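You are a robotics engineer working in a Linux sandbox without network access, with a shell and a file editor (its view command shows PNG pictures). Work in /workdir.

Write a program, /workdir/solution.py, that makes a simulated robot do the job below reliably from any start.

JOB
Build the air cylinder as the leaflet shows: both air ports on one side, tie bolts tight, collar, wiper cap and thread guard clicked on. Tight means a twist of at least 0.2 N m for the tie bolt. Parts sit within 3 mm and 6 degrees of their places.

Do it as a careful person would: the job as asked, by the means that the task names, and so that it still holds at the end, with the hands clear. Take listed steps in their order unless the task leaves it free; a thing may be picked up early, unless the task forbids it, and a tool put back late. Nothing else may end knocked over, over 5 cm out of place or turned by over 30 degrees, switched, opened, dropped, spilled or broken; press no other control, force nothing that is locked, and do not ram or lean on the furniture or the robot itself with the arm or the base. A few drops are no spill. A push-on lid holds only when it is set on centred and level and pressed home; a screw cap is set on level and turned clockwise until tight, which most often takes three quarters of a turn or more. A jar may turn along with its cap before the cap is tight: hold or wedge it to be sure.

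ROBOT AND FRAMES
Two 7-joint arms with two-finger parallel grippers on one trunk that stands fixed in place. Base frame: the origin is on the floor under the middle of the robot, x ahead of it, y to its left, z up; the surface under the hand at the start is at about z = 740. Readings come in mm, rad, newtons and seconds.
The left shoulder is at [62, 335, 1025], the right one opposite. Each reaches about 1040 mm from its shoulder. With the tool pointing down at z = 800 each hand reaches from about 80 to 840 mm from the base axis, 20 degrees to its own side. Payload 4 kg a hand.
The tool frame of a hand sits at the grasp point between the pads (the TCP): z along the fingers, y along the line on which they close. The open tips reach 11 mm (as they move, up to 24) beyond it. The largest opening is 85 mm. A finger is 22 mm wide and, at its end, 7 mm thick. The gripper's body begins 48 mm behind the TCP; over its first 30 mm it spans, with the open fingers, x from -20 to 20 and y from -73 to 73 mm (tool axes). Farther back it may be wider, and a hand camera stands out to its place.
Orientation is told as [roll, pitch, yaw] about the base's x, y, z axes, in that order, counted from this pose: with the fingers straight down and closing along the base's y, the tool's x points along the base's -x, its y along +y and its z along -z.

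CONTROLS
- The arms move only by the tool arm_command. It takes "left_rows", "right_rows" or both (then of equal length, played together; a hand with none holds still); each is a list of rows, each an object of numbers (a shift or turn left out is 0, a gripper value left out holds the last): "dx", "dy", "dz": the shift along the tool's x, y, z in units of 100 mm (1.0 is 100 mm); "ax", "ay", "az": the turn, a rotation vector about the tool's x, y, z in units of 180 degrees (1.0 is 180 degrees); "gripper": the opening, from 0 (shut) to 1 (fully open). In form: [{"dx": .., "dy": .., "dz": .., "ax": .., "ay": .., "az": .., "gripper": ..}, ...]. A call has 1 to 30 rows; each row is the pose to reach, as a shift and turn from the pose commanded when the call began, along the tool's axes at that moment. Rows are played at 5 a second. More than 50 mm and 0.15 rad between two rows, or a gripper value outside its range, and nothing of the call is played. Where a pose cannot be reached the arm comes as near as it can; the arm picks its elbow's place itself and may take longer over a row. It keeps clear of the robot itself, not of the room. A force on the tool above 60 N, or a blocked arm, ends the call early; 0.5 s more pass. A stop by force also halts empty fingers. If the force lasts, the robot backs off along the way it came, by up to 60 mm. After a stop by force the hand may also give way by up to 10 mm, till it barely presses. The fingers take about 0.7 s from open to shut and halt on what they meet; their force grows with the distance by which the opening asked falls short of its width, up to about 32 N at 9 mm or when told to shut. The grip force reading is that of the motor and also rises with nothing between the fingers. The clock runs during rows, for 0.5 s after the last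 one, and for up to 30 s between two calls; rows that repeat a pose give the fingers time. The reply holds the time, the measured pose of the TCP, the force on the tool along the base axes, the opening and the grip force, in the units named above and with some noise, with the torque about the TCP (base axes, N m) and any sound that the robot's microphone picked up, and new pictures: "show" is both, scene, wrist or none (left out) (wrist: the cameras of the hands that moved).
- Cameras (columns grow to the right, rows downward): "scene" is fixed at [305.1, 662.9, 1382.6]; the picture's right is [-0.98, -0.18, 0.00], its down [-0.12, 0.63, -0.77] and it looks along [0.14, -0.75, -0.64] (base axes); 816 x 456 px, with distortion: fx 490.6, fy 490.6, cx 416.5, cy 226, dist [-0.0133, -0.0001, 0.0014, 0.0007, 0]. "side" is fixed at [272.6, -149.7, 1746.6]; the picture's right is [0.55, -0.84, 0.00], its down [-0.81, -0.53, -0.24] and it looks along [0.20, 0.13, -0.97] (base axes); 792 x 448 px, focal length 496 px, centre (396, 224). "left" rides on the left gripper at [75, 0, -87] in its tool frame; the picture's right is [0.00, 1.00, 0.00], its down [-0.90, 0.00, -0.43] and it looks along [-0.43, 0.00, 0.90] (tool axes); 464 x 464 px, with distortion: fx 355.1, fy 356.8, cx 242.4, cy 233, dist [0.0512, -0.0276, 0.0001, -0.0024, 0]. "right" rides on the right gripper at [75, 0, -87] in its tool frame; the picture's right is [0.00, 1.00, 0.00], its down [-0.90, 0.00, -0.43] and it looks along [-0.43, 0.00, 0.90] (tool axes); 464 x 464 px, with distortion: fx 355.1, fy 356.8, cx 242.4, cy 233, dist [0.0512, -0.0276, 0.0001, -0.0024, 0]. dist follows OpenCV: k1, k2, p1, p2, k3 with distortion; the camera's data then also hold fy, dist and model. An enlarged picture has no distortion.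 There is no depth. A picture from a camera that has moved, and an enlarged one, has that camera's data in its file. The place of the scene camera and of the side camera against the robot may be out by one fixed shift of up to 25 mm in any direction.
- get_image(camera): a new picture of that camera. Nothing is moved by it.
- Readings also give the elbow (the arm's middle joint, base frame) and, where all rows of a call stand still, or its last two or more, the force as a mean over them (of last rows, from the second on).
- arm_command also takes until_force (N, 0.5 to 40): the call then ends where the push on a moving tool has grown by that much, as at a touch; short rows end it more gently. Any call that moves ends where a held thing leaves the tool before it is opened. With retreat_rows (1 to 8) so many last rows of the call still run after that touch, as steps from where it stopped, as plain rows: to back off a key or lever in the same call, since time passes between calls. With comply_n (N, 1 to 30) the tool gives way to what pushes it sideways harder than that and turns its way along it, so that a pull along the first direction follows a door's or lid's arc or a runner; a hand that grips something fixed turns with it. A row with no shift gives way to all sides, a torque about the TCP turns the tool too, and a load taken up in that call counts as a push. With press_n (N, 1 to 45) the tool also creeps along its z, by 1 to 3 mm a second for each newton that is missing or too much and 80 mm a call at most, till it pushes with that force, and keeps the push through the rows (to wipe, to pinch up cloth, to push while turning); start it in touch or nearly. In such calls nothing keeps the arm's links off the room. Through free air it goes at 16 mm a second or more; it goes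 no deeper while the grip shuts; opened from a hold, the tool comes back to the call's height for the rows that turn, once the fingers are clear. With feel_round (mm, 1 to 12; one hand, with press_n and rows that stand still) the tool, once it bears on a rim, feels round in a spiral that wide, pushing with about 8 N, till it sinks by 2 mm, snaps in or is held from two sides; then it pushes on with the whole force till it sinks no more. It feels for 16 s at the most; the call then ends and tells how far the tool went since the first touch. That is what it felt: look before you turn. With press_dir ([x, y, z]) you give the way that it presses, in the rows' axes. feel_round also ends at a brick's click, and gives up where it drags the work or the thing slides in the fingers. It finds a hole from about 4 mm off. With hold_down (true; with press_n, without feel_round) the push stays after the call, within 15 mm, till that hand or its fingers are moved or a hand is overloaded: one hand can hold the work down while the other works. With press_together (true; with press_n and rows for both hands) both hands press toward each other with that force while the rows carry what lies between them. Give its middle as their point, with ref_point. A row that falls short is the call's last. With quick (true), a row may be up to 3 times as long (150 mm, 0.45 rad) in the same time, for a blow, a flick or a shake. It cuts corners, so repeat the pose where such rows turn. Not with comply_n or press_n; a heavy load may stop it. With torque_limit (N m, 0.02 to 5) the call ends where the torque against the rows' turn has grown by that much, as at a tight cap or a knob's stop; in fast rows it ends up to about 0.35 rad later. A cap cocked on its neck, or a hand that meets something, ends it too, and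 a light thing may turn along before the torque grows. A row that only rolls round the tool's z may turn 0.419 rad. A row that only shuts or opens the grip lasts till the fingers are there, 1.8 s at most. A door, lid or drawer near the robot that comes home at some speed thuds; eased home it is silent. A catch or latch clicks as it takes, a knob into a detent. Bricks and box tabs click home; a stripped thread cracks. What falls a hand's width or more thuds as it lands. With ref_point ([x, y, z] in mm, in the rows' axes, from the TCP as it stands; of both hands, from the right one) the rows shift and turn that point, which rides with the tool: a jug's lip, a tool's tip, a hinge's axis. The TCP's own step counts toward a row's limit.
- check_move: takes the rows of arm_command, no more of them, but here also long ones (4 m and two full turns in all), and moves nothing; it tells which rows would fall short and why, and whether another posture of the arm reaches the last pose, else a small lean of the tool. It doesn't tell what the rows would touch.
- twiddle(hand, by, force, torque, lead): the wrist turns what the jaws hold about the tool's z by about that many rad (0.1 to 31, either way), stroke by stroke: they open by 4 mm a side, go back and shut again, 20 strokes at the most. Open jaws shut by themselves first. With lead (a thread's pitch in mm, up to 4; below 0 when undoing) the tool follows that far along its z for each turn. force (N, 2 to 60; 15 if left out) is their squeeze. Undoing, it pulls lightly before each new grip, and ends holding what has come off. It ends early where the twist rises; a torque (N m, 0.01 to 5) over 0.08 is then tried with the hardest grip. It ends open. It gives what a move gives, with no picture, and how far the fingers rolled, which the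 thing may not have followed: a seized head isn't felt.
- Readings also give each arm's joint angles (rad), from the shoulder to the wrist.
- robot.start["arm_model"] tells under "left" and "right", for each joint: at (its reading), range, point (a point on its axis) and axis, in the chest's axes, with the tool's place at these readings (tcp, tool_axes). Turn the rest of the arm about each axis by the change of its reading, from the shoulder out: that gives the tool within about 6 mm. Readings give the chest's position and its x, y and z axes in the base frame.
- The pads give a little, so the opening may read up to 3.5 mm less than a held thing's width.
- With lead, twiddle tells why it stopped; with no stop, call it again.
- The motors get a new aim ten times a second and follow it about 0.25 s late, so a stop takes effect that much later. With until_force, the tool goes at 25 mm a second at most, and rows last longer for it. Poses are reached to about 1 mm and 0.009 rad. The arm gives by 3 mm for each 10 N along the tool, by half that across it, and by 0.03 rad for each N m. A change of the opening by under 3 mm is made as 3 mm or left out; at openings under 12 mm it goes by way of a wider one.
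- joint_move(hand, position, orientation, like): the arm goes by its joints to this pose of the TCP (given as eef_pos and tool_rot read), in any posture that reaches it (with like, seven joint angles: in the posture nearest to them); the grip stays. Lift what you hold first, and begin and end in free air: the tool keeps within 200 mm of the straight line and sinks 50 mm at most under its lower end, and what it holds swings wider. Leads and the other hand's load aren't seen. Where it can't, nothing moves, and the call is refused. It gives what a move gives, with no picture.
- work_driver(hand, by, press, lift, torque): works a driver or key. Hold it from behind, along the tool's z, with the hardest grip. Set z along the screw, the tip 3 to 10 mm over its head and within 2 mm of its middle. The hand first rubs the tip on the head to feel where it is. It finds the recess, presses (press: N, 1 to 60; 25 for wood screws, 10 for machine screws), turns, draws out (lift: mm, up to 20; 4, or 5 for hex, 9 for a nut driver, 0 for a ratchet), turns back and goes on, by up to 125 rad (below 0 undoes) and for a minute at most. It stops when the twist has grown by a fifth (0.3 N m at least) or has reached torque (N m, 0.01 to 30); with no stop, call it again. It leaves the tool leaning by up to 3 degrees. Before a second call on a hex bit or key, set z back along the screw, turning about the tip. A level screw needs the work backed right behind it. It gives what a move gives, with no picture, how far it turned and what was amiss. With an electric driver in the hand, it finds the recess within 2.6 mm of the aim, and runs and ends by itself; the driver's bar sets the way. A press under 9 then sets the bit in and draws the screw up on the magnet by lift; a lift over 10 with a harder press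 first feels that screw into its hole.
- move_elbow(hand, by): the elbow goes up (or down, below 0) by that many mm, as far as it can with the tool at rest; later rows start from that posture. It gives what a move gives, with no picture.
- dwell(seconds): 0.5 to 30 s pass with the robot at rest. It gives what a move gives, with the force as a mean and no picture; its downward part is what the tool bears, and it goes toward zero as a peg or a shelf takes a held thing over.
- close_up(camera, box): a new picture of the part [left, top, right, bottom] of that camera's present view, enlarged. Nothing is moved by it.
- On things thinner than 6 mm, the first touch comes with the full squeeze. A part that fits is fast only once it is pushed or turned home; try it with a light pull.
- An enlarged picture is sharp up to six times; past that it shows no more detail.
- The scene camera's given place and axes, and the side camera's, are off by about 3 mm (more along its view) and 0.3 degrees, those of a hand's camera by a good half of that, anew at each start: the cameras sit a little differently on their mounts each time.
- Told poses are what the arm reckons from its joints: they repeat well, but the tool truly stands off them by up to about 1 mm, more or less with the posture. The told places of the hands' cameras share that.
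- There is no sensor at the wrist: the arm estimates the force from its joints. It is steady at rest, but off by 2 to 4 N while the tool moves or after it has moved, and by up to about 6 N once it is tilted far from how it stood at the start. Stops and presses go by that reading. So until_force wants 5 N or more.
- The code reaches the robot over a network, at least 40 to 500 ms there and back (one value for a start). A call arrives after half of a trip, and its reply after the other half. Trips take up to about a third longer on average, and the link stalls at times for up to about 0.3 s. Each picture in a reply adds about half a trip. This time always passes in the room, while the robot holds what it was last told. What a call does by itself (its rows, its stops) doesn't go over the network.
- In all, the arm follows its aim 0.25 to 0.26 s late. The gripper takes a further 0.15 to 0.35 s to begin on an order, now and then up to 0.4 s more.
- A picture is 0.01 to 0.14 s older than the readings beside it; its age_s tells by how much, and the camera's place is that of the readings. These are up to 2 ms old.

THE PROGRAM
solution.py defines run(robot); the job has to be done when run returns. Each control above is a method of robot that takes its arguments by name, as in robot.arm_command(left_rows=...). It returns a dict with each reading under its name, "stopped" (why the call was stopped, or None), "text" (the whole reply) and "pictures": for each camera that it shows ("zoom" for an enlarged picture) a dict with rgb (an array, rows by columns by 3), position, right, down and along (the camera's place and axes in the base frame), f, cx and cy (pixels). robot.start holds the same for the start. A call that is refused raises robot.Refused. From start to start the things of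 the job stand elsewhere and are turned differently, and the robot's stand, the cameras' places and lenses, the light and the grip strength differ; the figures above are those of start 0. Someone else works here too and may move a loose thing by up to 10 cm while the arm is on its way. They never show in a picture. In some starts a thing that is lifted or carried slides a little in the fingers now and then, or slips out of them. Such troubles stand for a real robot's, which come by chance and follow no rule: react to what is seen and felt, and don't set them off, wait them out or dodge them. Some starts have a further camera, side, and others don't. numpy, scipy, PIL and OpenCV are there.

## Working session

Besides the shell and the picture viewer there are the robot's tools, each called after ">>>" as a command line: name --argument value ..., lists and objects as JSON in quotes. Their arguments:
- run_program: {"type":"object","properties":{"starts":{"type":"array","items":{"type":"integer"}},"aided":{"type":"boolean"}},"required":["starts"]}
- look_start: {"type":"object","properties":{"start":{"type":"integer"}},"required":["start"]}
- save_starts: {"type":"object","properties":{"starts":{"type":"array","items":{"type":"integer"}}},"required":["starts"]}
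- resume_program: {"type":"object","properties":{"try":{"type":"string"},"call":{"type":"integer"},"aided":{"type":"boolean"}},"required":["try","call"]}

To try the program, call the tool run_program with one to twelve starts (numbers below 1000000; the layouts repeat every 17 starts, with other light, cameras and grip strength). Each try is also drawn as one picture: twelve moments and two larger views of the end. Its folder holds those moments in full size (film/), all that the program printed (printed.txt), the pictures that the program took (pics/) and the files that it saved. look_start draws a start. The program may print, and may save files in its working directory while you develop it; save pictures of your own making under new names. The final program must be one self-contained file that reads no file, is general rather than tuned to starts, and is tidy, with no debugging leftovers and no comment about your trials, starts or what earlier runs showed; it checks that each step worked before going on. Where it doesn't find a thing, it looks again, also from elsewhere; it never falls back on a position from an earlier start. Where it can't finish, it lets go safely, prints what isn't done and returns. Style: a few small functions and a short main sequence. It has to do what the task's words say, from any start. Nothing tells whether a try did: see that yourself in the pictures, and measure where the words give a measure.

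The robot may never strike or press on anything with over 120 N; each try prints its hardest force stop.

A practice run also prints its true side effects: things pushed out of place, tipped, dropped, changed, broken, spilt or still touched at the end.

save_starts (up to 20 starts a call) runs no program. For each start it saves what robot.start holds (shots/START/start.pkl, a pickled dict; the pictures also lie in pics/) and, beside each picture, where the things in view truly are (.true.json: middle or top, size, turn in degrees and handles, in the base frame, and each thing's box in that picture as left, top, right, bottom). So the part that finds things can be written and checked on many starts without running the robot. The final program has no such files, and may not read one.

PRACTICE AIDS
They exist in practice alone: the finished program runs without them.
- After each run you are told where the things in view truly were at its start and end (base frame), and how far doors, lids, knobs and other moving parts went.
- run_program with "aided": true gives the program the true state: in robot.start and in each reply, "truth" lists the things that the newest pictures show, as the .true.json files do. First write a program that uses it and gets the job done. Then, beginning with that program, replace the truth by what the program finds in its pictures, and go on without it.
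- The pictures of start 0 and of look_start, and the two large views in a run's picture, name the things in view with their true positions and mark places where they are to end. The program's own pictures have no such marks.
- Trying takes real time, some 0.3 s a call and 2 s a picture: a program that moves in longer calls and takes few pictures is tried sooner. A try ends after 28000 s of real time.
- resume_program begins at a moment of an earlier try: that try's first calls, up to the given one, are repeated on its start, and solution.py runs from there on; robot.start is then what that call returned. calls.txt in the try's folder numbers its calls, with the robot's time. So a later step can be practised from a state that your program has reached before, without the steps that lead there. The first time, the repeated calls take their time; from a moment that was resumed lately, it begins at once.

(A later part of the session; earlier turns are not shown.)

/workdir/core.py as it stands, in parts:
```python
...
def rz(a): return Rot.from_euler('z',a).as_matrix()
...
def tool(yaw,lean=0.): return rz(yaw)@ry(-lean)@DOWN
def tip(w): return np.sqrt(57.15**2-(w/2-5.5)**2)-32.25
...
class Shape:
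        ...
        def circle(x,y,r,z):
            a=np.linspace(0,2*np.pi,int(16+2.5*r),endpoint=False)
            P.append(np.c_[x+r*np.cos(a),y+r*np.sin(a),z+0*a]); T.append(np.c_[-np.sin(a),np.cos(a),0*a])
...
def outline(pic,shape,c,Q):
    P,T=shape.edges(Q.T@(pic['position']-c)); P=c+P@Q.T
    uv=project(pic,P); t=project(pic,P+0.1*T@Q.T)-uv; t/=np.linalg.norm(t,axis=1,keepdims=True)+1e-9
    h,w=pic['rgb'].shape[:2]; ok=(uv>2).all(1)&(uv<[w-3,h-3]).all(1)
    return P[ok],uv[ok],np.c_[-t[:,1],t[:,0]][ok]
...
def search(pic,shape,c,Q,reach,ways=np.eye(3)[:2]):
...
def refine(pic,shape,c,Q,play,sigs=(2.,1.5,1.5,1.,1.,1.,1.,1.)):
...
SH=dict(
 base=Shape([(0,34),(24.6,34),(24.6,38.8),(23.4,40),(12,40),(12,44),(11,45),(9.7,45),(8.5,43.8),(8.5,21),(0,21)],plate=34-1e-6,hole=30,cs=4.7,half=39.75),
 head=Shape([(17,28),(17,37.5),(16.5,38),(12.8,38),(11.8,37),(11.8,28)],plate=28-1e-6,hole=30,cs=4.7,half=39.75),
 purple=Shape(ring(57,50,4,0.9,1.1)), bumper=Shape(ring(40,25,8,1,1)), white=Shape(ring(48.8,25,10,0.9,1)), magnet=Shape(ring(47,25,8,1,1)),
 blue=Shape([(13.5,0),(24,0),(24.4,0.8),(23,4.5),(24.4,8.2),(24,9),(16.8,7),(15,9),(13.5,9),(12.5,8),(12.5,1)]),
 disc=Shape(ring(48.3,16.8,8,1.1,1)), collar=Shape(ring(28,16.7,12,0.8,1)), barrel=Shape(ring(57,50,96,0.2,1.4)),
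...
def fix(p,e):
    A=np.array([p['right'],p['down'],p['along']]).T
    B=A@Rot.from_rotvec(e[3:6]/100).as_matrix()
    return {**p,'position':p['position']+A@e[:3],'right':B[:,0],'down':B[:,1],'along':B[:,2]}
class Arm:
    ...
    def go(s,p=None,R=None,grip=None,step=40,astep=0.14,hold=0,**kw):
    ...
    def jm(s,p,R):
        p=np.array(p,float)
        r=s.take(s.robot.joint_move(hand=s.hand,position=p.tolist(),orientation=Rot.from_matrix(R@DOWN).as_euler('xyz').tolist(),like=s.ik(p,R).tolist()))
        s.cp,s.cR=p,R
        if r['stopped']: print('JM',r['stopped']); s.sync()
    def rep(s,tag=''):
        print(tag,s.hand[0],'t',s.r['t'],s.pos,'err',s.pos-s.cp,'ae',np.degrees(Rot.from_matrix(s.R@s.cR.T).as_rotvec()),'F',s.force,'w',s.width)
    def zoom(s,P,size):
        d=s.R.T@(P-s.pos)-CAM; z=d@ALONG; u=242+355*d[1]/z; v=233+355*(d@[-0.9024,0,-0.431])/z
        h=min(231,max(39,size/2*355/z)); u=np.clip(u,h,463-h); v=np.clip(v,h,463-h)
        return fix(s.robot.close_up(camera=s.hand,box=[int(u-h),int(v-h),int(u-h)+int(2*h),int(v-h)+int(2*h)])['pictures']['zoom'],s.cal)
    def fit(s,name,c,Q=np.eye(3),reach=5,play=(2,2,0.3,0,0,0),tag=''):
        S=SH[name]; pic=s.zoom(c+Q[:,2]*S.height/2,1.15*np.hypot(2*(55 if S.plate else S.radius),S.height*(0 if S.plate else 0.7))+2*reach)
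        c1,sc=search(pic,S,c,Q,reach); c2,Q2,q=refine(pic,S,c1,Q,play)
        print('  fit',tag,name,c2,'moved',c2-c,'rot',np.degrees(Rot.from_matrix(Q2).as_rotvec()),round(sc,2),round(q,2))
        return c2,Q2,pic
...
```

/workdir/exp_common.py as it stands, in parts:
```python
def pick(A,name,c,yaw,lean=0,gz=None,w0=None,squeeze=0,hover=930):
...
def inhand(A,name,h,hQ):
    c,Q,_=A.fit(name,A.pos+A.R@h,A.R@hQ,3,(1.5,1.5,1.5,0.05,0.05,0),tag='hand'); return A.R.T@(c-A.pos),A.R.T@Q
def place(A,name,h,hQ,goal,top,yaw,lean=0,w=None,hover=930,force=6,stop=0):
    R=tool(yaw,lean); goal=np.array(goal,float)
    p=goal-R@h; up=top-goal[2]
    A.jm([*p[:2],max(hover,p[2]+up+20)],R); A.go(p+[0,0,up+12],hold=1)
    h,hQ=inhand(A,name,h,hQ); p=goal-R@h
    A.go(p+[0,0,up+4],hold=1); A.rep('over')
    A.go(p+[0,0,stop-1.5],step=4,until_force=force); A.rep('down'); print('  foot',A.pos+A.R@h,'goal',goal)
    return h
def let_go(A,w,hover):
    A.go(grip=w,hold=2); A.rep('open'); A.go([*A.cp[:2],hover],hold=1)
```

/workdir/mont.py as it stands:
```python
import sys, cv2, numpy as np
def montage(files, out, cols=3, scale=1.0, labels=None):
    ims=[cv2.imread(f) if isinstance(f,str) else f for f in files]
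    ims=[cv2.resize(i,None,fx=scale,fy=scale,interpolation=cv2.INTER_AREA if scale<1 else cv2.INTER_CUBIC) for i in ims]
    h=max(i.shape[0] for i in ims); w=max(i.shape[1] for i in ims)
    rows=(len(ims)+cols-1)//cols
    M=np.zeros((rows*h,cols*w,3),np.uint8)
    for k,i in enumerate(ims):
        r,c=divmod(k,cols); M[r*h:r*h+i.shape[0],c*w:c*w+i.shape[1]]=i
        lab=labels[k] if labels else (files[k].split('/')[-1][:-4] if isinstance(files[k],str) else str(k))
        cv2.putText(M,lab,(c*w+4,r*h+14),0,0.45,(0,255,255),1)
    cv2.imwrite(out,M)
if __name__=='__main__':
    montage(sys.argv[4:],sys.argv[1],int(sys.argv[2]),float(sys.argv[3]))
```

>>> run_program --starts '[0]'

```text
start 0: the program ran to its end; ended at 49 s after 31 calls; force stops 0; side effects: none; picture: runs/010_start0/film.png
truly, at the start (base frame, mm): cylinder base middle [439.0, 129.0, 762.0], turned -89.0 degrees; barrel seal middle [565.0, -40.0, 755.0], turned -90.0 degrees; bumper ring middle [342.0, 76.0, 744.0], turned -72.0 degrees; piston rod middle [309.0, -172.0, 828.0], turned -171.0 degrees; piston seal middle [372.0, -254.0, 744.0], turned -135.0 degrees; guide ring middle [477.0, -140.0, 745.0], turned -15.0 degrees; magnet ring middle [317.0, 264.0, 744.0], turned 68.0 degrees; piston seal middle [393.0, -172.0, 744.0], turned 82.0 degrees; piston disc middle [365.0, -69.0, 744.0], turned -164.0 degrees; cylinder barrel middle [508.0, 306.0, 788.0], turned 102.0 degrees; stepped seal middle [560.0, 150.0, 745.0], turned 162.0 degrees; cylinder head middle [414.0, -362.0, 759.0], turned 96.0 degrees; guide bush middle [652.0, -257.0, 753.0], turned 63.0 degrees; tie bolt middle [566.0, -111.0, 826.0], turned -90.0 degrees; tie bolt middle [566.0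, -167.0, 826.0], turned -90.0 degrees; tie bolt middle [566.0, -223.0, 826.0], turned -90.0 degrees
truly, at the end (base frame, mm): cylinder base middle [439.0, 129.0, 762.0], turned -89.0 degrees; barrel seal middle [565.0, -40.0, 755.0], turned -89.0 degrees; bumper ring middle [342.0, 76.0, 744.0], turned -72.0 degrees; piston rod middle [309.0, -172.0, 828.0], turned -171.0 degrees; piston seal middle [372.0, -254.0, 744.0], turned -135.0 degrees; guide ring middle [477.0, -140.0, 745.0], turned -15.0 degrees; magnet ring middle [317.0, 264.0, 744.0], turned 68.0 degrees; piston seal middle [393.0, -172.0, 744.0], turned 82.0 degrees; piston disc middle [365.0, -69.0, 744.0], turned -164.0 degrees; cylinder barrel middle [508.0, 306.0, 788.0], turned 102.0 degrees; stepped seal middle [560.0, 150.0, 745.0], turned 162.0 degrees; cylinder head middle [414.0, -362.0, 759.0], turned 96.0 degrees; guide bush middle [652.0, -257.0, 753.0], turned 63.0 degrees; tie bolt middle [566.0, -111.0, 826.0], turned -90.0 degrees; tie bolt middle [566.0, -167.0, 826.0], turned -90.0 degrees; tie bolt middle [566.0, -223.0, 826.0], turned -90.0 degrees
  fit pick purple [565.19 -40.22 753.65] moved [ 0.09 -0.22  0.65] rot [-0.  0. -0.] 0.32 0.58
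at l t 17.3 [565.2 -39.7 772.3] err [0.01 0.52 0.15] ae [-0.15 -0.07  0.01] F [ 0.4 -0.8 -0.3] w 73.2
gripped l t 19.3 [565.2 -40.6 772.3] err [ 0.01 -0.38  0.15] ae [-0.15 -0.07  0.01] F [ 0.1  0.6 -1.2] w 54.0
  gf 0.9
lifted l t 21.4 [564.8 -40.4 791.8] err [-0.39 -0.18 -0.35] ae [-0.15 -0.07  0.01] F [ 0.3  0.3 -0.6] w 53.2
  gf 0.1
   > stopped in row 5 (left hand): the force on the tool changed by as much as was asked; the commanded pose now lies on the row's line, as far along as the tool got
  fit pick purple [566.13 -40.18 753.75] moved [0.94 0.03 0.09] rot [ 0.  0. -0.] 0.34 0.61
at l t 29.1 [565.6 -39.5 772.1] err [-0.53  0.68 -0.14] ae [0. 0. 0.] F [ 1.  -0.8 -0.1] w 73.5
gripped l t 31.3 [565.5 -39.7 771.8] err [-0.63  0.48 -0.44] ae [0. 0. 0.] F [ 0.9 -0.9 -0.3] w 50.7
  gf 1.0
lifted l t 33.4 [565.8 -40.  792. ] err [-0.33  0.18 -0.24] ae [0. 0. 0.] F [ 0.   0.2 -2.3] w 50.4
  gf 0.0
   > stopped in row 5 (left hand): the force on the tool changed by as much as was asked; the commanded pose now lies on the row's line, as far along as the tool got
  fit pick purple [564.96 -40.03 754.05] moved [-1.17  0.15  0.3 ] rot [ 0.  0. -0.] 0.34 0.63
at l t 41.1 [564.1 -39.7 772.6] err [-0.86  0.33  0.05] ae [ 0.04  0.11 -0.  ] F [ 0.6 -0.1  1.2] w 73.5
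gripped l t 43.3 [564.  -39.6 772.5] err [-0.96  0.43 -0.05] ae [ 0.04  0.11 -0.  ] F [0.6 0.  1.3] w 46.4
  gf 0.4
lifted l t 45.4 [564.1 -39.7 792.8] err [-0.86  0.33  0.25] ae [ 0.04  0.11 -0.  ] F [-0.4 -0.4 -2.9] w 45.6
  gf 0.1
   > stopped in row 5 (left hand): the force on the tool changed by as much as was asked; the commanded pose now lies on the row's line, as far along as the tool got
```

```bash
cd /workdir && python mont.py m1.png 3 0.8 runs/010_start0/pics/*zoom.png; ls runs/010_start0/pics/
```

```text
000_left.json
000_left.png
000_right.json
000_right.png
000_scene.json
000_scene.png
000_side.json
000_side.png
004_zoom.json
004_zoom.png
009_zoom.json
009_zoom.png
011_zoom.json
011_zoom.png
016_zoom.json
016_zoom.png
021_zoom.json
021_zoom.png
023_zoom.json
023_zoom.png
028_zoom.json
028_zoom.png
033_zoom.json
033_zoom.png
035_zoom.json
035_zoom.png
```

View /workdir/m1.png

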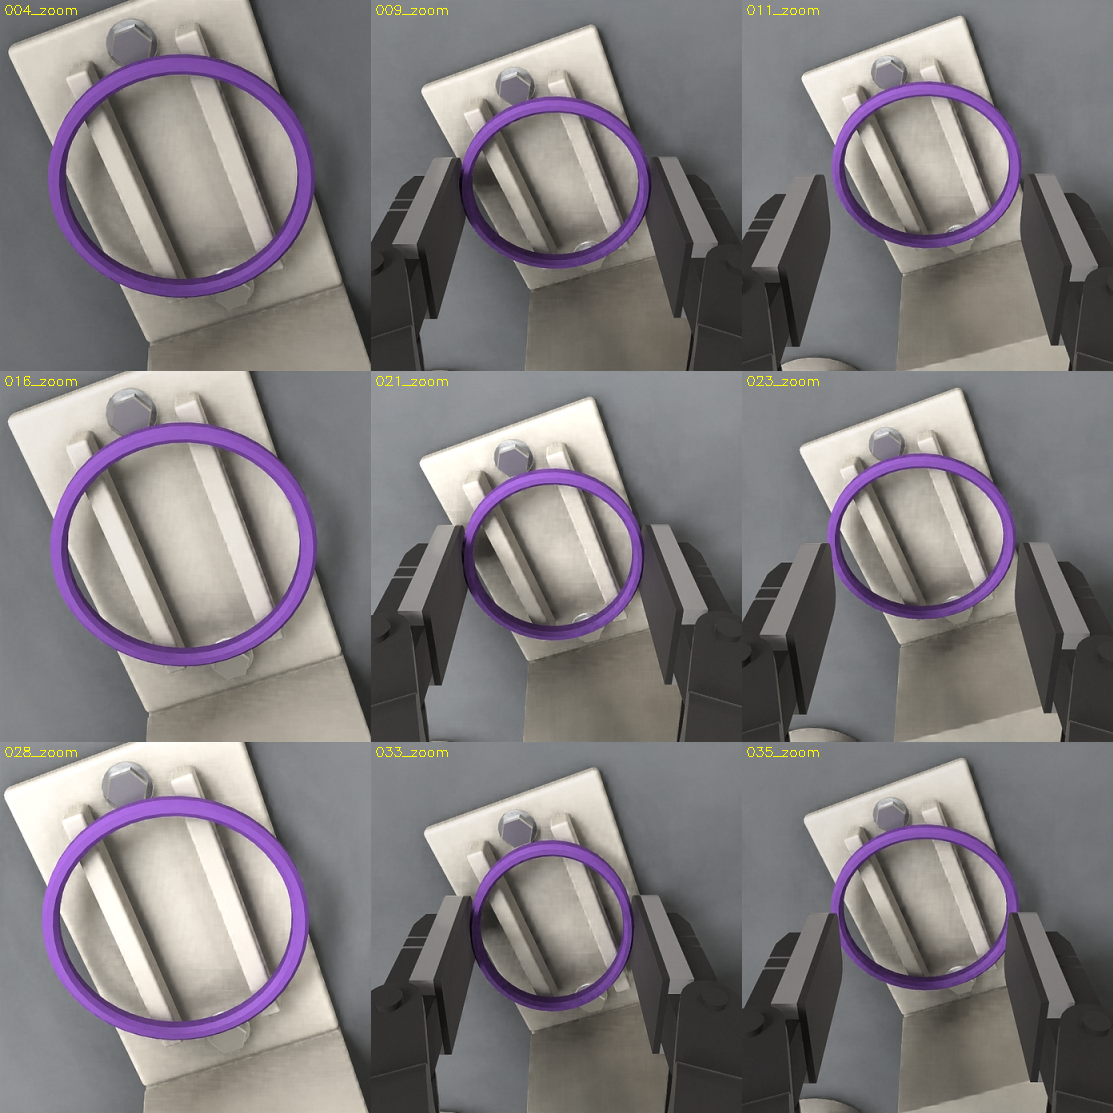

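```bash
cd /workdir && cat > exp3.py <<'E'
def run(robot):
    L,Rr=Arm(robot,'left'),Arm(robot,'right')
    L.cal=np.array([0.902,1.327,1.745,-0.116,0.094,0]); Rr.cal=np.array([0.582,1.003,-4.846,-0.092,0.06,0]); B=np.array([447.65,128.95,740.])
    A=L; c=np.array([565.1,-40,753]); R=tool(0.2)
    def tcp(c): return c+[0,0,0.5]-R@[0,-26.75,tip(3)]
    p=tcp(c); A.jm([*p[:2],950],R)
    A.go(grip=20,hold=3); A.go(p+[0,0,50],hold=2)
    c,_,_=A.fit('purple',c,reach=8,tag='pick'); c[2]=753; p=tcp(c)
    A.go(p+[0,0,15],step=15); A.go(p,step=5,until_force=6); A.rep('at'); A.zoom(c,110)
    A.go(grip=0,hold=4); A.rep('gripped'); print('  gf',A.r['left_grip_force']); A.zoom(c,110)
    h=A.R.T@(c-A.pos); hQ=A.R.T
    A.go(p+[0,0,20],step=4,hold=2); A.rep('lifted');  print('  gf',A.r['left_grip_force']); h,hQ=inhand(A,'purple',h,hQ)
    A.go(p+[0,0,100]); R=tool(0.2)
    p=B+[0,0,41]-R@h
    A.go(p+[0,0,60]); A.go(p+[0,0,6],hold=2); h,hQ=inhand(A,'purple',h,hQ); p=B+[0,0,37]-R@h
    A.go(p+[0,0,8],hold=1); A.go(p,step=2,until_force=5); A.rep('down'); A.zoom(B+[0,0,38],110)
    A.go(grip=14,hold=3); A.rep('open'); A.zoom(B+[0,0,38],110); A.go(A.cp+[0,0,50],step=10,hold=1); L.fit('purple',B+[0,0,34],play=(2,2,2,.03,.03,0))
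E
cat core.py exp_common.py exp3.py > solution.py
```

```text
(no output)
```

>>> run_program --starts '[0]'

```text
start 0: the program ran to its end; ended at 24 s after 22 calls; force stops 0; side effects: none; picture: runs/011_start0/film.png
truly, at the start (base frame, mm): cylinder base middle [439.0, 129.0, 762.0], turned -89.0 degrees; barrel seal middle [565.0, -40.0, 755.0], turned -90.0 degrees; bumper ring middle [342.0, 76.0, 744.0], turned -72.0 degrees; piston rod middle [309.0, -172.0, 828.0], turned -171.0 degrees; piston seal middle [372.0, -254.0, 744.0], turned -135.0 degrees; guide ring middle [477.0, -140.0, 745.0], turned -15.0 degrees; magnet ring middle [317.0, 264.0, 744.0], turned 68.0 degrees; piston seal middle [393.0, -172.0, 744.0], turned 82.0 degrees; piston disc middle [365.0, -69.0, 744.0], turned -164.0 degrees; cylinder barrel middle [508.0, 306.0, 788.0], turned 102.0 degrees; stepped seal middle [560.0, 150.0, 745.0], turned 162.0 degrees; cylinder head middle [414.0, -362.0, 759.0], turned 96.0 degrees; guide bush middle [652.0, -257.0, 753.0], turned 63.0 degrees; tie bolt middle [566.0, -111.0, 826.0], turned -90.0 degrees; tie bolt middle [566.0, -167.0, 826.0], turned -90.0 degrees; tie bolt middle [566.0, -223.0, 826.0], turned -90.0 degrees
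truly, at the end (base frame, mm): cylinder base middle [439.0, 129.0, 762.0], turned -89.0 degrees; barrel seal middle [445.0, 129.0, 779.0], turned -91.0 degrees; bumper ring middle [342.0, 76.0, 744.0], turned -72.0 degrees; piston rod middle [309.0, -172.0, 828.0], turned -171.0 degrees; piston seal middle [372.0, -254.0, 744.0], turned -135.0 degrees; guide ring middle [477.0, -140.0, 745.0], turned -15.0 degrees; magnet ring middle [317.0, 264.0, 744.0], turned 68.0 degrees; piston seal middle [393.0, -172.0, 744.0], turned 82.0 degrees; piston disc middle [365.0, -69.0, 744.0], turned -164.0 degrees; cylinder barrel middle [508.0, 306.0, 788.0], turned 102.0 degrees; stepped seal middle [560.0, 150.0, 745.0], turned 162.0 degrees; cylinder head middle [414.0, -362.0, 759.0], turned 96.0 degrees; guide bush middle [652.0, -257.0, 753.0], turned 63.0 degrees; tie bolt middle [566.0, -111.0, 826.0], turned -90.0 degrees; tie bolt middle [566.0, -167.0, 826.0], turned -90.0 degrees; tie bolt middle [566.0, -223.0, 826.0], turned -90.0 degrees
  fit pick purple [565.51 -39.84 753.76] moved [0.41 0.16 0.76] rot [-0. -0. -0.] 0.27 0.54
at l t 8.6 [560.1 -13.7 777.9] err [-0.1  -0.08 -0.36] ae [-0.14  0.09  0.11] F [ 0.5 -0.3  0.3] w 19.9
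gripped l t 10.9 [560.1 -13.6 778.2] err [-0.1   0.02 -0.06] ae [-0.14  0.09  0.11] F [ 0.2 -0.2  0.2] w 5.1
  gf 30.0
lifted l t 13.1 [559.8 -13.9 798.1] err [-0.4  -0.28 -0.16] ae [-0.14  0.09  0.11] F [-0.6  0.8 -1.4] w 5.1
  gf 29.7
  fit hand purple [567.57 -39.21 772.68] moved [ 2.36  0.93 -0.22] rot [ 1.01 -1.04  0.  ] 0.2 0.18
  fit hand purple [447.11 128.67 787.04] moved [-0.27  0.18 -0.44] rot [-0.56 -1.72  0.02] 0.23 0.25
   > stopped in row 4 (left hand): the force on the tool changed by as much as was asked; the commanded pose now lies on the row's line, as far along as the tool got
down l t 20.7 [439.7 153.9 804.7] err [0. 0. 0.] ae [0. 0. 0.] F [ 0.5 -0.1  0.7] w 5.1
open l t 22.4 [439.8 153.8 804.8] err [ 0.1 -0.1  0.1] ae [0. 0. 0.] F [ 1.  -0.8  0.1] w 14.1
  fit  purple [445.64 129.35 774.84] moved [-2.01  0.4   0.84] rot [ 0.1   0.53 -0.  ] 0.27 0.32
```

```bash
cd /workdir && python mont.py m1.png 4 0.7 runs/011_start0/pics/*zoom.png
```

```text
(no output)
```

View /workdir/m1.png

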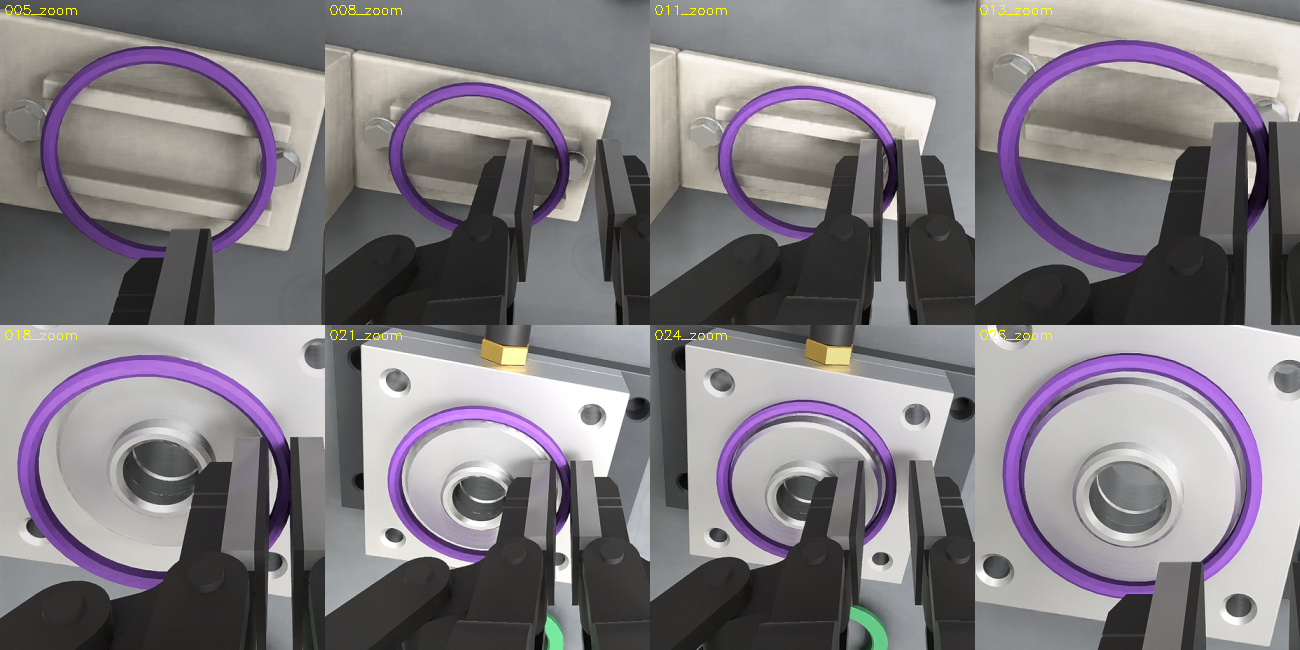

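```bash
cd /workdir && cat > dv.py <<'E'
from core import *
import json
from mont import montage
def load(f,cal=None):
    f=f.replace('.png','').replace('.json','')
    p={k:(np.array(v) if isinstance(v,list) else v) for k,v in json.load(open(f+'.json')).items()}
    p['rgb']=cv2.imread(f+'.png')[:,:,::-1].copy()
    return fix(p,np.array(cal)) if cal is not None else p
CL=[0.902,1.327,1.745,-0.116,0.094,0]; CR=[0.582,1.003,-4.846,-0.092,0.06,0]
def draw(pic,items,s=1.5):
    im=cv2.resize(pic['rgb'][:,:,::-1],None,fx=s,fy=s,interpolation=cv2.INTER_CUBIC)
    for S,c,Q,col in items:
        P,uv,n=outline(pic,S,np.array(c,float),Q)
        for u in uv: cv2.circle(im,tuple(np.round(((u+0.5)*s-0.5)*8).astype(int)),7,col,-1,cv2.LINE_AA,3)
    return im
E
cat > t1.py <<'E'
from dv import *
S=SH['purple']; I=np.eye(3)
o=[]
for n,c in ((5,[565.51,-39.84,753.76]),(11,[565.4,-39.0,753.5]),(13,[565.1,-39.,773.2])):
    p=load(f'runs/011_start0/pics/{n:03d}_zoom',CL); o.append(draw(p,[(S,c,I,(0,255,0))],1.4))
p=load('runs/011_start0/pics/026_zoom',CL); o.append(draw(p,[(SH['base'],[447.65,128.95,740],rz(0.01),(0,255,0))],1.4))
montage(o,'m1.png',2)
E
python t1.py
```

```text
(no output)
```

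View /workdir/m1.png

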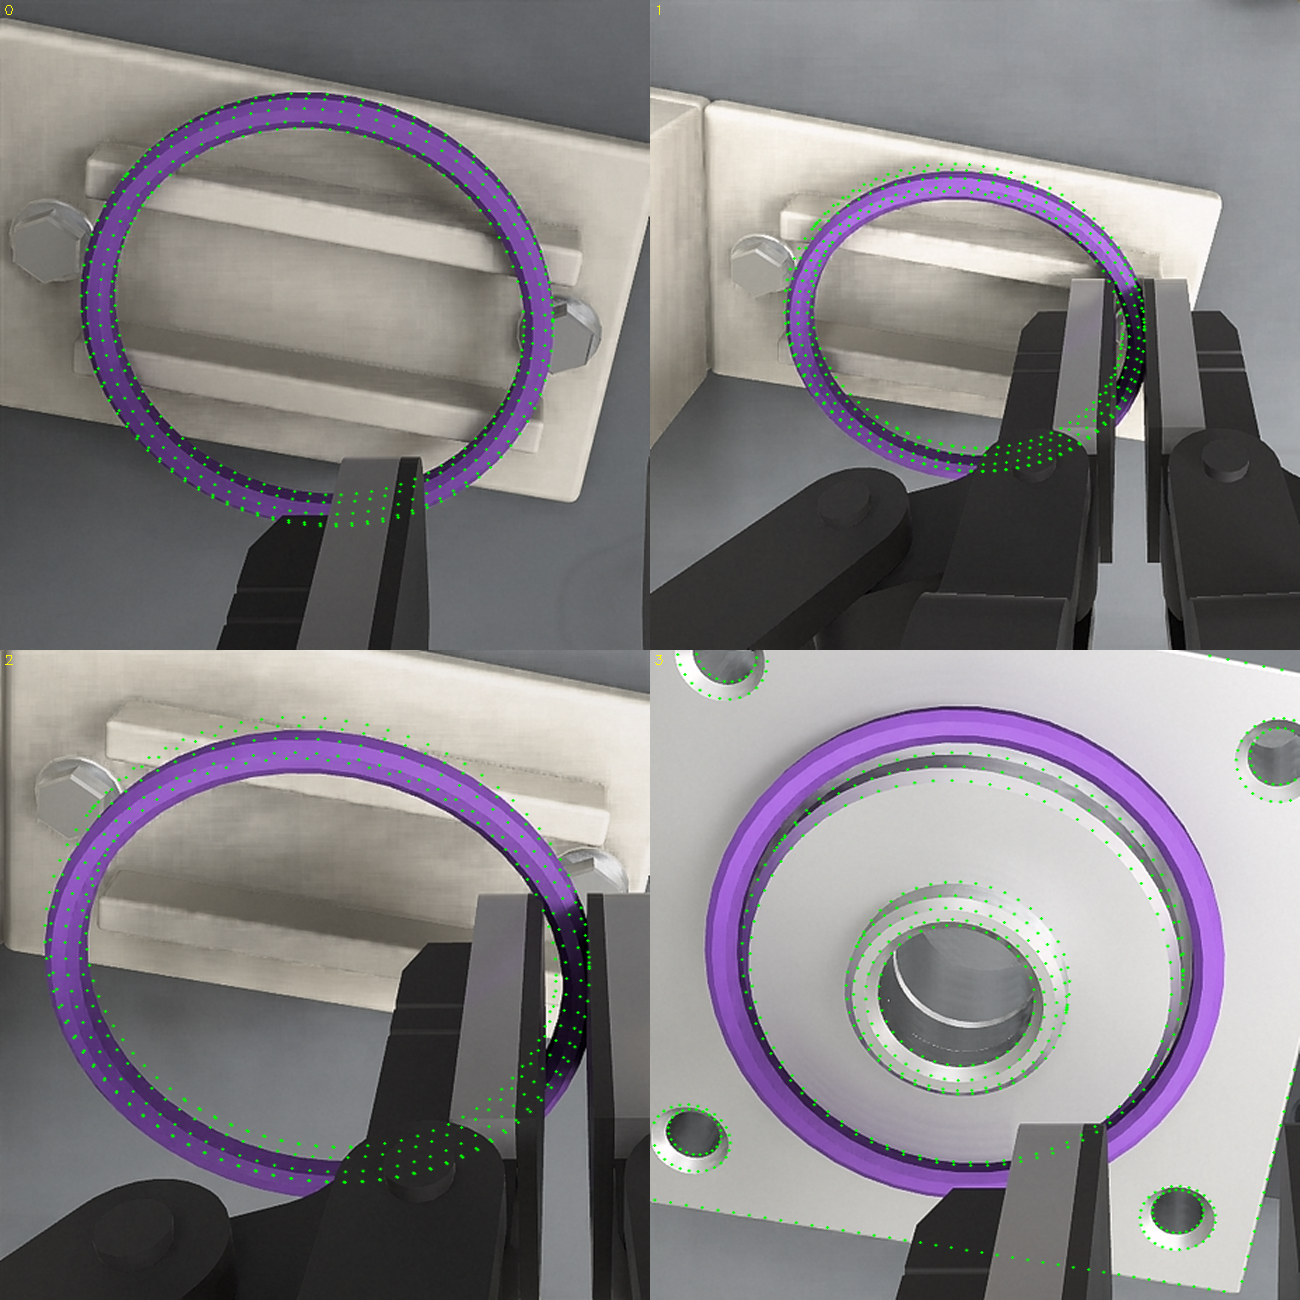

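```bash
cd /workdir && cat > t1.py <<'E'
from dv import *
S=SH['purple']; I=np.eye(3)
o=[]
for n,c in ((5,[565.51,-39.84,753.76]),(8,[565.51,-39.84,753.76]),(11,[565.4,-39.0,753.5]),(13,[565.1,-39.,773.2]),(18,[447,128.7,787]),(21,[447,128.7,780]),(24,[446,128.7,777]),(26,[446,128.7,777])):
    p=load(f'runs/011_start0/pics/{n:03d}_zoom',CL); c=np.array(c,float); Q=I
    rgb=p['rgb'].astype(float); m=np.clip((np.minimum(rgb[...,0],rgb[...,2])-rgb[...,1])/(rgb.mean(2)+10)*4-0.2,0,1)
    p2={**p,'rgb':np.dstack([m*200]*3)}
    for k in range(3): c,Q,q=refine(p2,S,c,Q,(3,3,3,.1,.1,0),sigs=(6,5,4,3,2,2))
    print(n,c,np.degrees(Rot.from_matrix(Q).as_rotvec()),q,end='   ')
    for k in range(3): c,Q,q=refine(p,S,c,Q,(3,3,3,.1,.1,0))
    print(n,c,np.degrees(Rot.from_matrix(Q).as_rotvec()),q)
    o.append(draw(p,[(S,c,Q,(0,255,0))],1.))
montage(o[2:],'m1.png',3)
E
python t1.py
```

```text
5 [564.94 -39.74 754.7 ] [-0.21  1.45  0.  ] 0.16598489181023338   5 [565.39 -39.81 754.06] [-0.08  0.16 -0.  ] 0.5512095857280669
8 [565.21 -39.87 753.97] [0.01 0.18 0.  ] 0.2362332589971321   8 [565.3  -39.89 753.97] [-0.21  0.39 -0.  ] 0.5238316537860506
11 [565.85 -38.18 754.97] [ 0.09 -0.32 -0.  ] 0.20252385638739648   11 [565.91 -38.17 754.96] [-0.51  0.01  0.  ] 0.4856196561896814
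13 [565.49 -38.25 775.37] [0.1  0.43 0.  ] 0.09135310095924491   13 [565.74 -38.27 774.92] [-0.56  0.03 -0.  ] 0.3376738490416812
18 [445.04 129.6  790.19] [ 0.1   0.44 -0.  ] 0.07052953098234759   18 [445.29 129.58 789.73] [-0.61  0.05 -0.  ] 0.3773449661940049
21 [445.38 129.23 781.43] [-0.13 -0.32  0.  ] 0.24084790912525164   21 [445.46 129.22 781.38] [-0.64  0.05  0.  ] 0.5046939552557601
24 [446.21 129.32 777.38] [-1.1  -6.03 -0.01] 0.2017232917042654   24 [446.22 129.33 777.63] [-1.34 -5.86  0.01] 0.6220118052849353
26 [445.45 129.36 778.22] [-1.4  -4.29 -0.  ] 0.12477029313910999   26 [445.87 129.29 777.52] [-1.39 -5.75 -0.02] 0.60025119846126
```

View /workdir/m1.png

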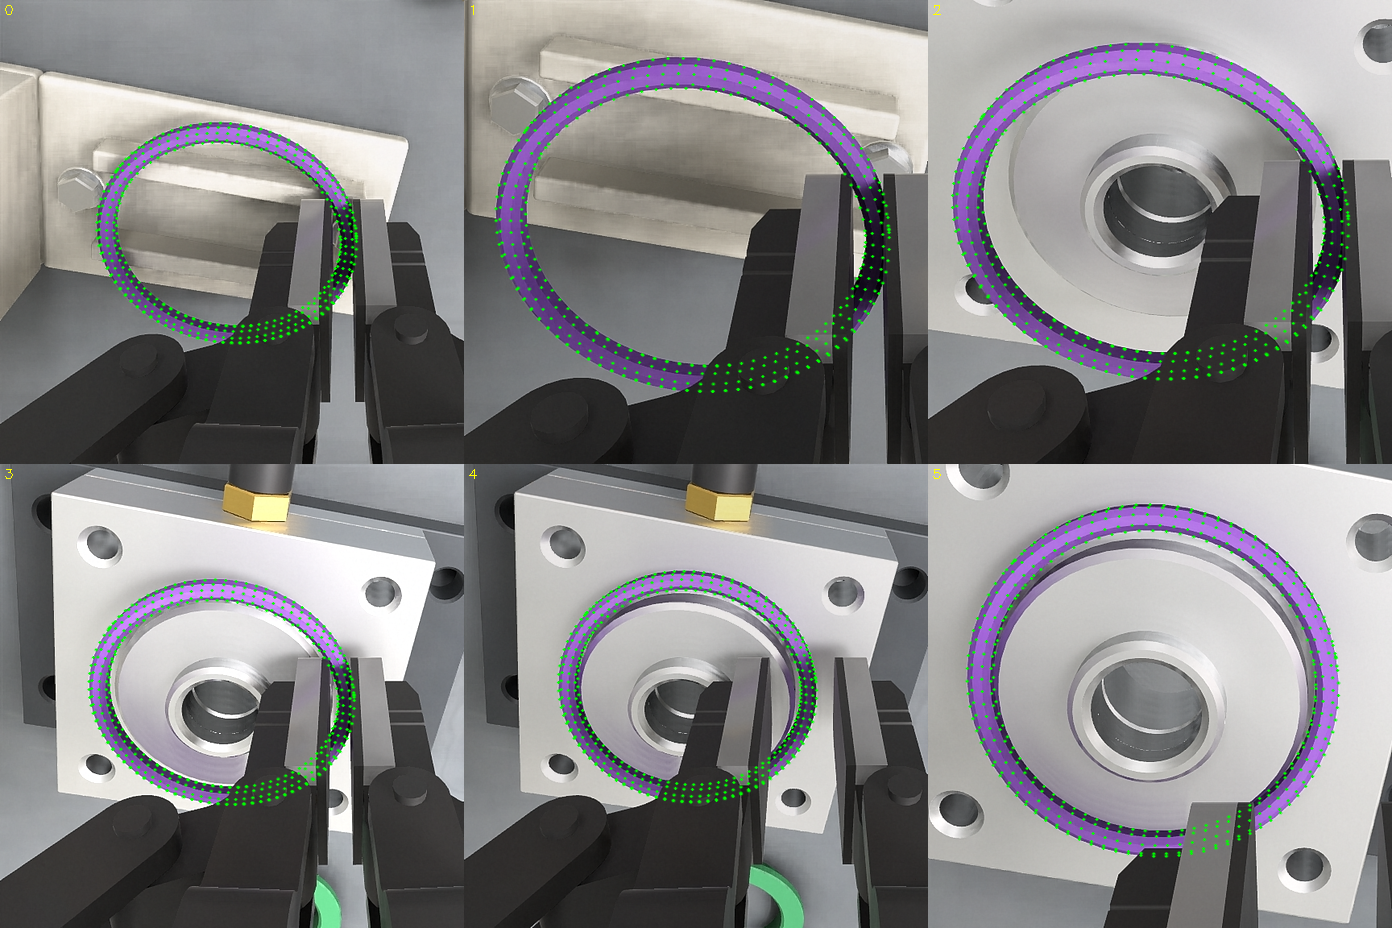

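```bash
cd /workdir && python - <<'E'
s=open('core.py').read()
s=s.replace("""    def fit(s,name,c,Q=np.eye(3),reach=5,play=(2,2,0.3,0,0,0),tag=''):""","""    def fit(s,name,c,Q=np.eye(3),reach=5,play=(2,2,0.3,0,0,0),tag='',deep=0):""")
s=s.replace("""        c1,sc=search(pic,S,c,Q,reach); c2,Q2,q=refine(pic,S,c1,Q,play)
""","""        v=c-pic['position']; v/=np.linalg.norm(v)
        c1,sc=max((search(pic,S,c+v*d,Q,reach) for d in np.arange(-deep,deep+1,1.5)),key=lambda t:t[1])
        c2,Q2,q=refine(pic,S,c1,Q,play,(3,3,2,2,1.5,1.5)); c2,Q2,q=refine(pic,S,c2,Q2,play)
""")
open('core.py','w').write(s)
s=open('exp_common.py').read()
s=s.replace("(1.5,1.5,1.5,0.05,0.05,0),tag='hand')","(1.5,1.5,1.5,0.05,0.05,0),tag='hand',deep=4.5)")
open('exp_common.py','w').write(s)
E
cat > exp3.py <<'E'
def run(robot):
    L,Rr=Arm(robot,'left'),Arm(robot,'right')
    L.cal=np.array([0.902,1.327,1.745,-0.116,0.094,0]); Rr.cal=np.array([0.582,1.003,-4.846,-0.092,0.06,0]); B=np.array([447.65,128.95,740.])
    PARK={L:([350,400,1100],tool(1.0)),Rr:([300,-300,1100],tool(1.5))}
    A=L; c=np.array([565.1,-40,753.7]); R=tool(0.2)
    def tcp(c): return c+[0,0,0.5]-R@[0,-26.75,tip(3)]
    p=tcp(c); A.jm([*p[:2],950],R)
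    A.go(grip=20,hold=3); A.go(p+[0,0,50],hold=2)
    c,_,_=A.fit('purple',c,reach=8,tag='pick'); c[2]=753.7; p=tcp(c)
    A.go(p+[0,0,15],step=15); A.go(p,step=5,until_force=6)
    A.go(grip=0,hold=4)
    h=A.R.T@(c-A.pos); hQ=A.R.T
    A.go(p+[0,0,20],step=4,hold=2); h,hQ=inhand(A,'purple',h,hQ)
    A.go(p+[0,0,100]); R=tool(0.2)
    p=B+[0,0,41]-R@h
    A.go(p+[0,0,60]); A.go(p+[0,0,6],hold=2); h,hQ=inhand(A,'purple',h,hQ); p=B+[0,0,37]-R@h
    A.go(p+[0,0,8],hold=1); A.go(p,step=2,until_force=5); A.rep('down')
    A.go(grip=14,hold=3); A.go(A.cp+[0,0,50],step=10,hold=1); L.fit('purple',B+[0,0,34],play=(2,2,2,.03,.03,0),deep=4.5)
    h,hQ=pick(L,'bumper',[342,76,740],2.3,squeeze=37); h=place(L,'bumper',h,hQ,B+[0,0,40],785,2.3); let_go(L,52,930); L.fit('bumper',B+[0,0,40],play=(2,2,2,.03,.03,0))
    L.jm(*PARK[L])
    h,hQ=pick(Rr,'rod',[309,-172,740],1.2,gz=176-45,w0=16,hover=1010); h=place(Rr,'rod',h,hQ,B+[0,0,24],788,1.4,hover=1010); let_go(Rr,40,1010)
    z=53
    for A,name,xy,yaw in ((Rr,'blue',(372,-254),1.2),(Rr,'white',(477,-140),1.9),(L,'magnet',(317,264),1.4),(Rr,'blue',(393,-172),1.2),(Rr,'disc',(365,-69),1.6),(L,'collar',(491,0),0.9)):
        O=L if A is Rr else Rr
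        if np.linalg.norm(O.pos-PARK[O][0])>5: O.jm(*PARK[O])
        h,hQ=pick(A,name,[*xy,740],yaw,hover=1010); h=place(A,name,h,hQ,B+[0,0,z],940,1.4,hover=1010,stop=875-740-z); let_go(A,2*SH[name].radius+14,1010)
        A.fit(name,B+[0,0,z],play=(2,2,2,.03,.03,0),deep=4.5); z+=SH[name].height
    A=L; R=tool(1.4,0.56); p=B+[0,0,110]-R@[11,0,tip(18)]
    A.jm(p+[0,0,150],R); A.go(grip=30,hold=3); A.go(p+[0,0,25],step=20,until_force=8,hold=1); A.rep('above'); A.fit('collar',B+[0,0,98],play=(2,2,2,.03,.03,0),deep=4.5)
    A.go(grip=19,hold=3); A.zoom(B+[0,0,110],90)
E
cat core.py exp_common.py exp3.py > solution.py
```

```text
(no output)
```

>>> run_program --starts '[0]'

```text
start 0: the program ran to its end; ended at 260 s after 155 calls; force stops 0; side effects: none; picture: runs/012_start0/film.png
truly, at the start (base frame, mm): cylinder base middle [439.0, 129.0, 762.0], turned -89.0 degrees; barrel seal middle [565.0, -40.0, 755.0], turned -90.0 degrees; bumper ring middle [342.0, 76.0, 744.0], turned -72.0 degrees; piston rod middle [309.0, -172.0, 828.0], turned -171.0 degrees; piston seal middle [372.0, -254.0, 744.0], turned -135.0 degrees; guide ring middle [477.0, -140.0, 745.0], turned -15.0 degrees; magnet ring middle [317.0, 264.0, 744.0], turned 68.0 degrees; piston seal middle [393.0, -172.0, 744.0], turned 82.0 degrees; piston disc middle [365.0, -69.0, 744.0], turned -164.0 degrees; cylinder barrel middle [508.0, 306.0, 788.0], turned 102.0 degrees; stepped seal middle [560.0, 150.0, 745.0], turned 162.0 degrees; cylinder head middle [414.0, -362.0, 759.0], turned 96.0 degrees; guide bush middle [652.0, -257.0, 753.0], turned 63.0 degrees; tie bolt middle [566.0, -111.0, 826.0], turned -90.0 degrees; tie bolt middle [566.0, -167.0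, 826.0], turned -90.0 degrees; tie bolt middle [566.0, -223.0, 826.0], turned -90.0 degrees
truly, at the end (base frame, mm): cylinder base middle [439.0, 129.0, 762.0], turned -89.0 degrees; barrel seal middle [447.0, 129.0, 776.0], turned -90.0 degrees; bumper ring middle [341.0, 75.0, 744.0], turned -72.0 degrees; piston rod middle [447.0, 129.0, 849.0], turned -159.0 degrees; piston seal middle [447.0, 129.0, 795.0], turned -117.0 degrees; guide ring middle [448.0, 128.0, 805.0], turned -50.0 degrees; magnet ring middle [447.0, 128.0, 814.0], turned 70.0 degrees; piston seal middle [447.0, 129.0, 822.0], turned 89.0 degrees; piston disc middle [447.0, 129.0, 831.0], turned -172.0 degrees; cylinder barrel middle [508.0, 306.0, 788.0], turned 102.0 degrees; stepped seal middle [560.0, 150.0, 745.0], turned 162.0 degrees; cylinder head middle [414.0, -362.0, 759.0], turned 96.0 degrees; guide bush middle [652.0, -257.0, 753.0], turned 63.0 degrees; tie bolt middle [566.0, -111.0, 826.0], turned -90.0 degrees; tie bolt middle [566.0, -167.0, 826.0], turned -90.0 degrees; tie bolt middle [566.0, -223.0, 826.0], turned -90.0 degrees
] ae [-0.13 -0.09 -0.11] F [-1.7  1.   0.5] w 48.5
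  foot [447.79 129.07 872.57] goal [447.65 128.95 820.  ]
open r t 192.1 [447.7 128.4 895.6] err [ 0.1   0.08 -0.72] ae [-0.13 -0.09 -0.11] F [-1.8  0.9  0.5] w 63.3
  fit  blue [447.65 128.23 818.79] moved [ 0.   -0.72 -1.21] rot [-1.25 -0.02 -0.  ] 0.22 0.37
  fit pick disc [364.88 -68.96 739.07] moved [-0.12  0.04 -0.93] rot [-0. -0.  0.] 0.37 0.65
at r t 201.4 [365.1 -69.4 761.9] err [ 0.22 -0.44 -0.12] ae [-0.    0.17 -0.17] F [-0.9  1.4  1.7] w 63.3
gripped r t 203.5 [365.1 -69.5 762. ] err [ 0.22 -0.54 -0.02] ae [-0.    0.17 -0.17] F [-0.9  1.3  1.6] w 46.7
  gf 31.9
lifted r t 206.9 [ 365.2  -69.  1010.2] err [ 0.32 -0.04  0.2 ] ae [-0.    0.17 -0.17] F [-0.8  0.5 -0.8] w 46.7
  fit hand disc [447.62 128.42 951.33] moved [ 0.11 -0.15  0.36] rot [ -0.13  -0.39 -11.17] 0.3 0.6
over r t 212.2 [448.3 128.5 966.5] err [ 0.71 -0.03 -0.07] ae [0.13 0.09 0.11] F [-1.2  0.1  0.3] w 46.7
down r t 216.3 [447.4 128.7 895.6] err [-0.19  0.17 -0.47] ae [0.13 0.09 0.11] F [0.5 0.7 2.1] w 46.7
  foot [447.42 129.17 873.03] goal [447.65 128.95 829.  ]
open r t 217.9 [447.4 128.6 895.5] err [-0.19  0.07 -0.57] ae [0.13 0.09 0.11] F [0.5 0.7 2.5] w 62.9
  fit  disc [447.32 128.69 827.14] moved [-0.33 -0.26 -1.86] rot [-0.58  0.   -0.  ] 0.26 0.58
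  fit pick collar [491.04   0.68 739.43] moved [ 0.04  0.68 -0.57] rot [ 0. -0. -0.] 0.3 0.75
at l t 230.9 [491.1   0.7 764.7] err [ 0.06  0.02 -0.07] ae [0.07 0.09 0.  ] F [-0.4  0.6  0.1] w 44.5
gripped l t 232.2 [491.2   0.8 764.7] err [ 0.16  0.12 -0.07] ae [0. 0. 0.] F [0.1 0.5 0.1] w 27.2
  gf 32.0
lifted l t 235.6 [ 490.8    1.1 1010.3] err [-0.24  0.42  0.3 ] ae [0.   0.   0.11] F [-1.   0.9 -1.5] w 27.2
  fit hand collar [448.01 130.25 950.68] moved [ 0.24  1.24 -1.15] rot [ 1.51 -0.68 28.82] 0.26 0.34
over l t 240.1 [447.6 127.9 970.7] err [0.12 0.01 0.28] ae [-0.02 -0.11  0.17] F [ 0.7  0.4 -1.3] w 27.2
down l t 244.2 [447.7 128.4 899.7] err [ 0.22  0.51 -0.22] ae [ 0.04 -0.12  0.17] F [ 0.3  0.1 -0.2] w 27.2
  foot [447.92 129.47 873.28] goal [447.65 128.95 837.  ]
open l t 245.8 [447.8 128.1 900. ] err [0.32 0.21 0.08] ae [ 0.04 -0.12  0.17] F [-0.1  0.2 -0.1] w 42.4
  fit  collar [448.08 128.54 836.39] moved [ 0.43 -0.41 -0.61] rot [ 0.97 -0.36  0.  ] 0.21 0.58
above l t 257.2 [447.1 125.5 901.4] err [ 0.1   0.34 -0.45] ae [0.13 0.08 0.  ] F [-0.4 -1.  -0.2] w 30.4
  fit  collar [448.11 128.49 836.59] moved [ 0.46 -0.46 -1.41] rot [ 0.07 -0.41  0.  ] 0.19 0.48
```

```bash
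cd /workdir && grep -E "fit  |fit hand" runs/012_start0/printed.txt; tail -2 runs/012_start0/calls.txt; python mont.py m1.png 3 0.9 $(ls runs/012_start0/pics/*zoom.png | tail -3)
```

```text
  fit hand purple [565.19 -38.02 775.85] moved [0.23 1.62 1.85] rot [-2.63 -0.07 -0.  ] 0.2 0.36
  fit hand purple [447.44 129.29 786.81] moved [-0.35  0.01  0.45] rot [-2.67 -0.02  0.  ] 0.26 0.39
  fit  purple [448.04 129.51 774.53] moved [0.39 0.56 0.53] rot [-0.59 -0.2  -0.  ] 0.31 0.48
  fit hand bumper [448.27 126.03 798.75] moved [ 0.48 -3.14  1.8 ] rot [ 3.98 -2.48 -0.01] 0.09 0.11
  fit  bumper [447.6  123.83 782.02] moved [-0.05 -5.12  2.02] rot [1.9  2.46 0.  ] 0.12 0.12
  fit hand rod [447.76 128.76 801.78] moved [ 0.43 -0.06  1.23] rot [ 0.19 -0.25 11.17] 0.3 0.59
  fit hand blue [447.19 129.2  951.53] moved [-0.13  0.12 -0.69] rot [ 0.01  0.15 11.29] 0.27 0.6
  fit  blue [447.15 128.43 792.48] moved [-0.5  -0.52 -0.52] rot [-0.95  0.16  0.  ] 0.2 0.36
  fit hand white [447.13 128.66 951.78] moved [ 0.04  0.51 -0.33] rot [  0.16   0.03 -28.48] 0.27 0.55
  fit  white [448.07 127.86 800.85] moved [ 0.42 -1.09 -1.15] rot [-0.67 -0.32 -0.  ] 0.21 0.46
  fit hand magnet [446.94 129.51 951.65] moved [-0.27  0.18 -0.04] rot [-0.09 -0.09 -0.11] 0.26 0.56
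  fit  magnet [447.41 128.   810.86] moved [-0.24 -0.95 -1.14] rot [ 0.13 -0.17 -0.  ] 0.22 0.39
  fit hand blue [447.19 128.77 951.47] moved [-0.08  0.2  -0.13] rot [-0.34 -0.16 11.23] 0.25 0.57
  fit  blue [447.65 128.23 818.79] moved [ 0.   -0.72 -1.21] rot [-1.25 -0.02 -0.  ] 0.22 0.37
  fit hand disc [447.62 128.42 951.33] moved [ 0.11 -0.15  0.36] rot [ -0.13  -0.39 -11.17] 0.3 0.6
  fit  disc [447.32 128.69 827.14] moved [-0.33 -0.26 -1.86] rot [-0.58  0.   -0.  ] 0.26 0.58
  fit hand collar [448.01 130.25 950.68] moved [ 0.24  1.24 -1.15] rot [ 1.51 -0.68 28.82] 0.26 0.34
  fit  collar [448.08 128.54 836.39] moved [ 0.43 -0.41 -0.61] rot [ 0.97 -0.36  0.  ] 0.21 0.58
  fit  collar [448.11 128.49 836.59] moved [ 0.46 -0.46 -1.41] rot [ 0.07 -0.41  0.  ] 0.19 0.48
154 259.6 s arm_command
155 259.7 s close_up
```

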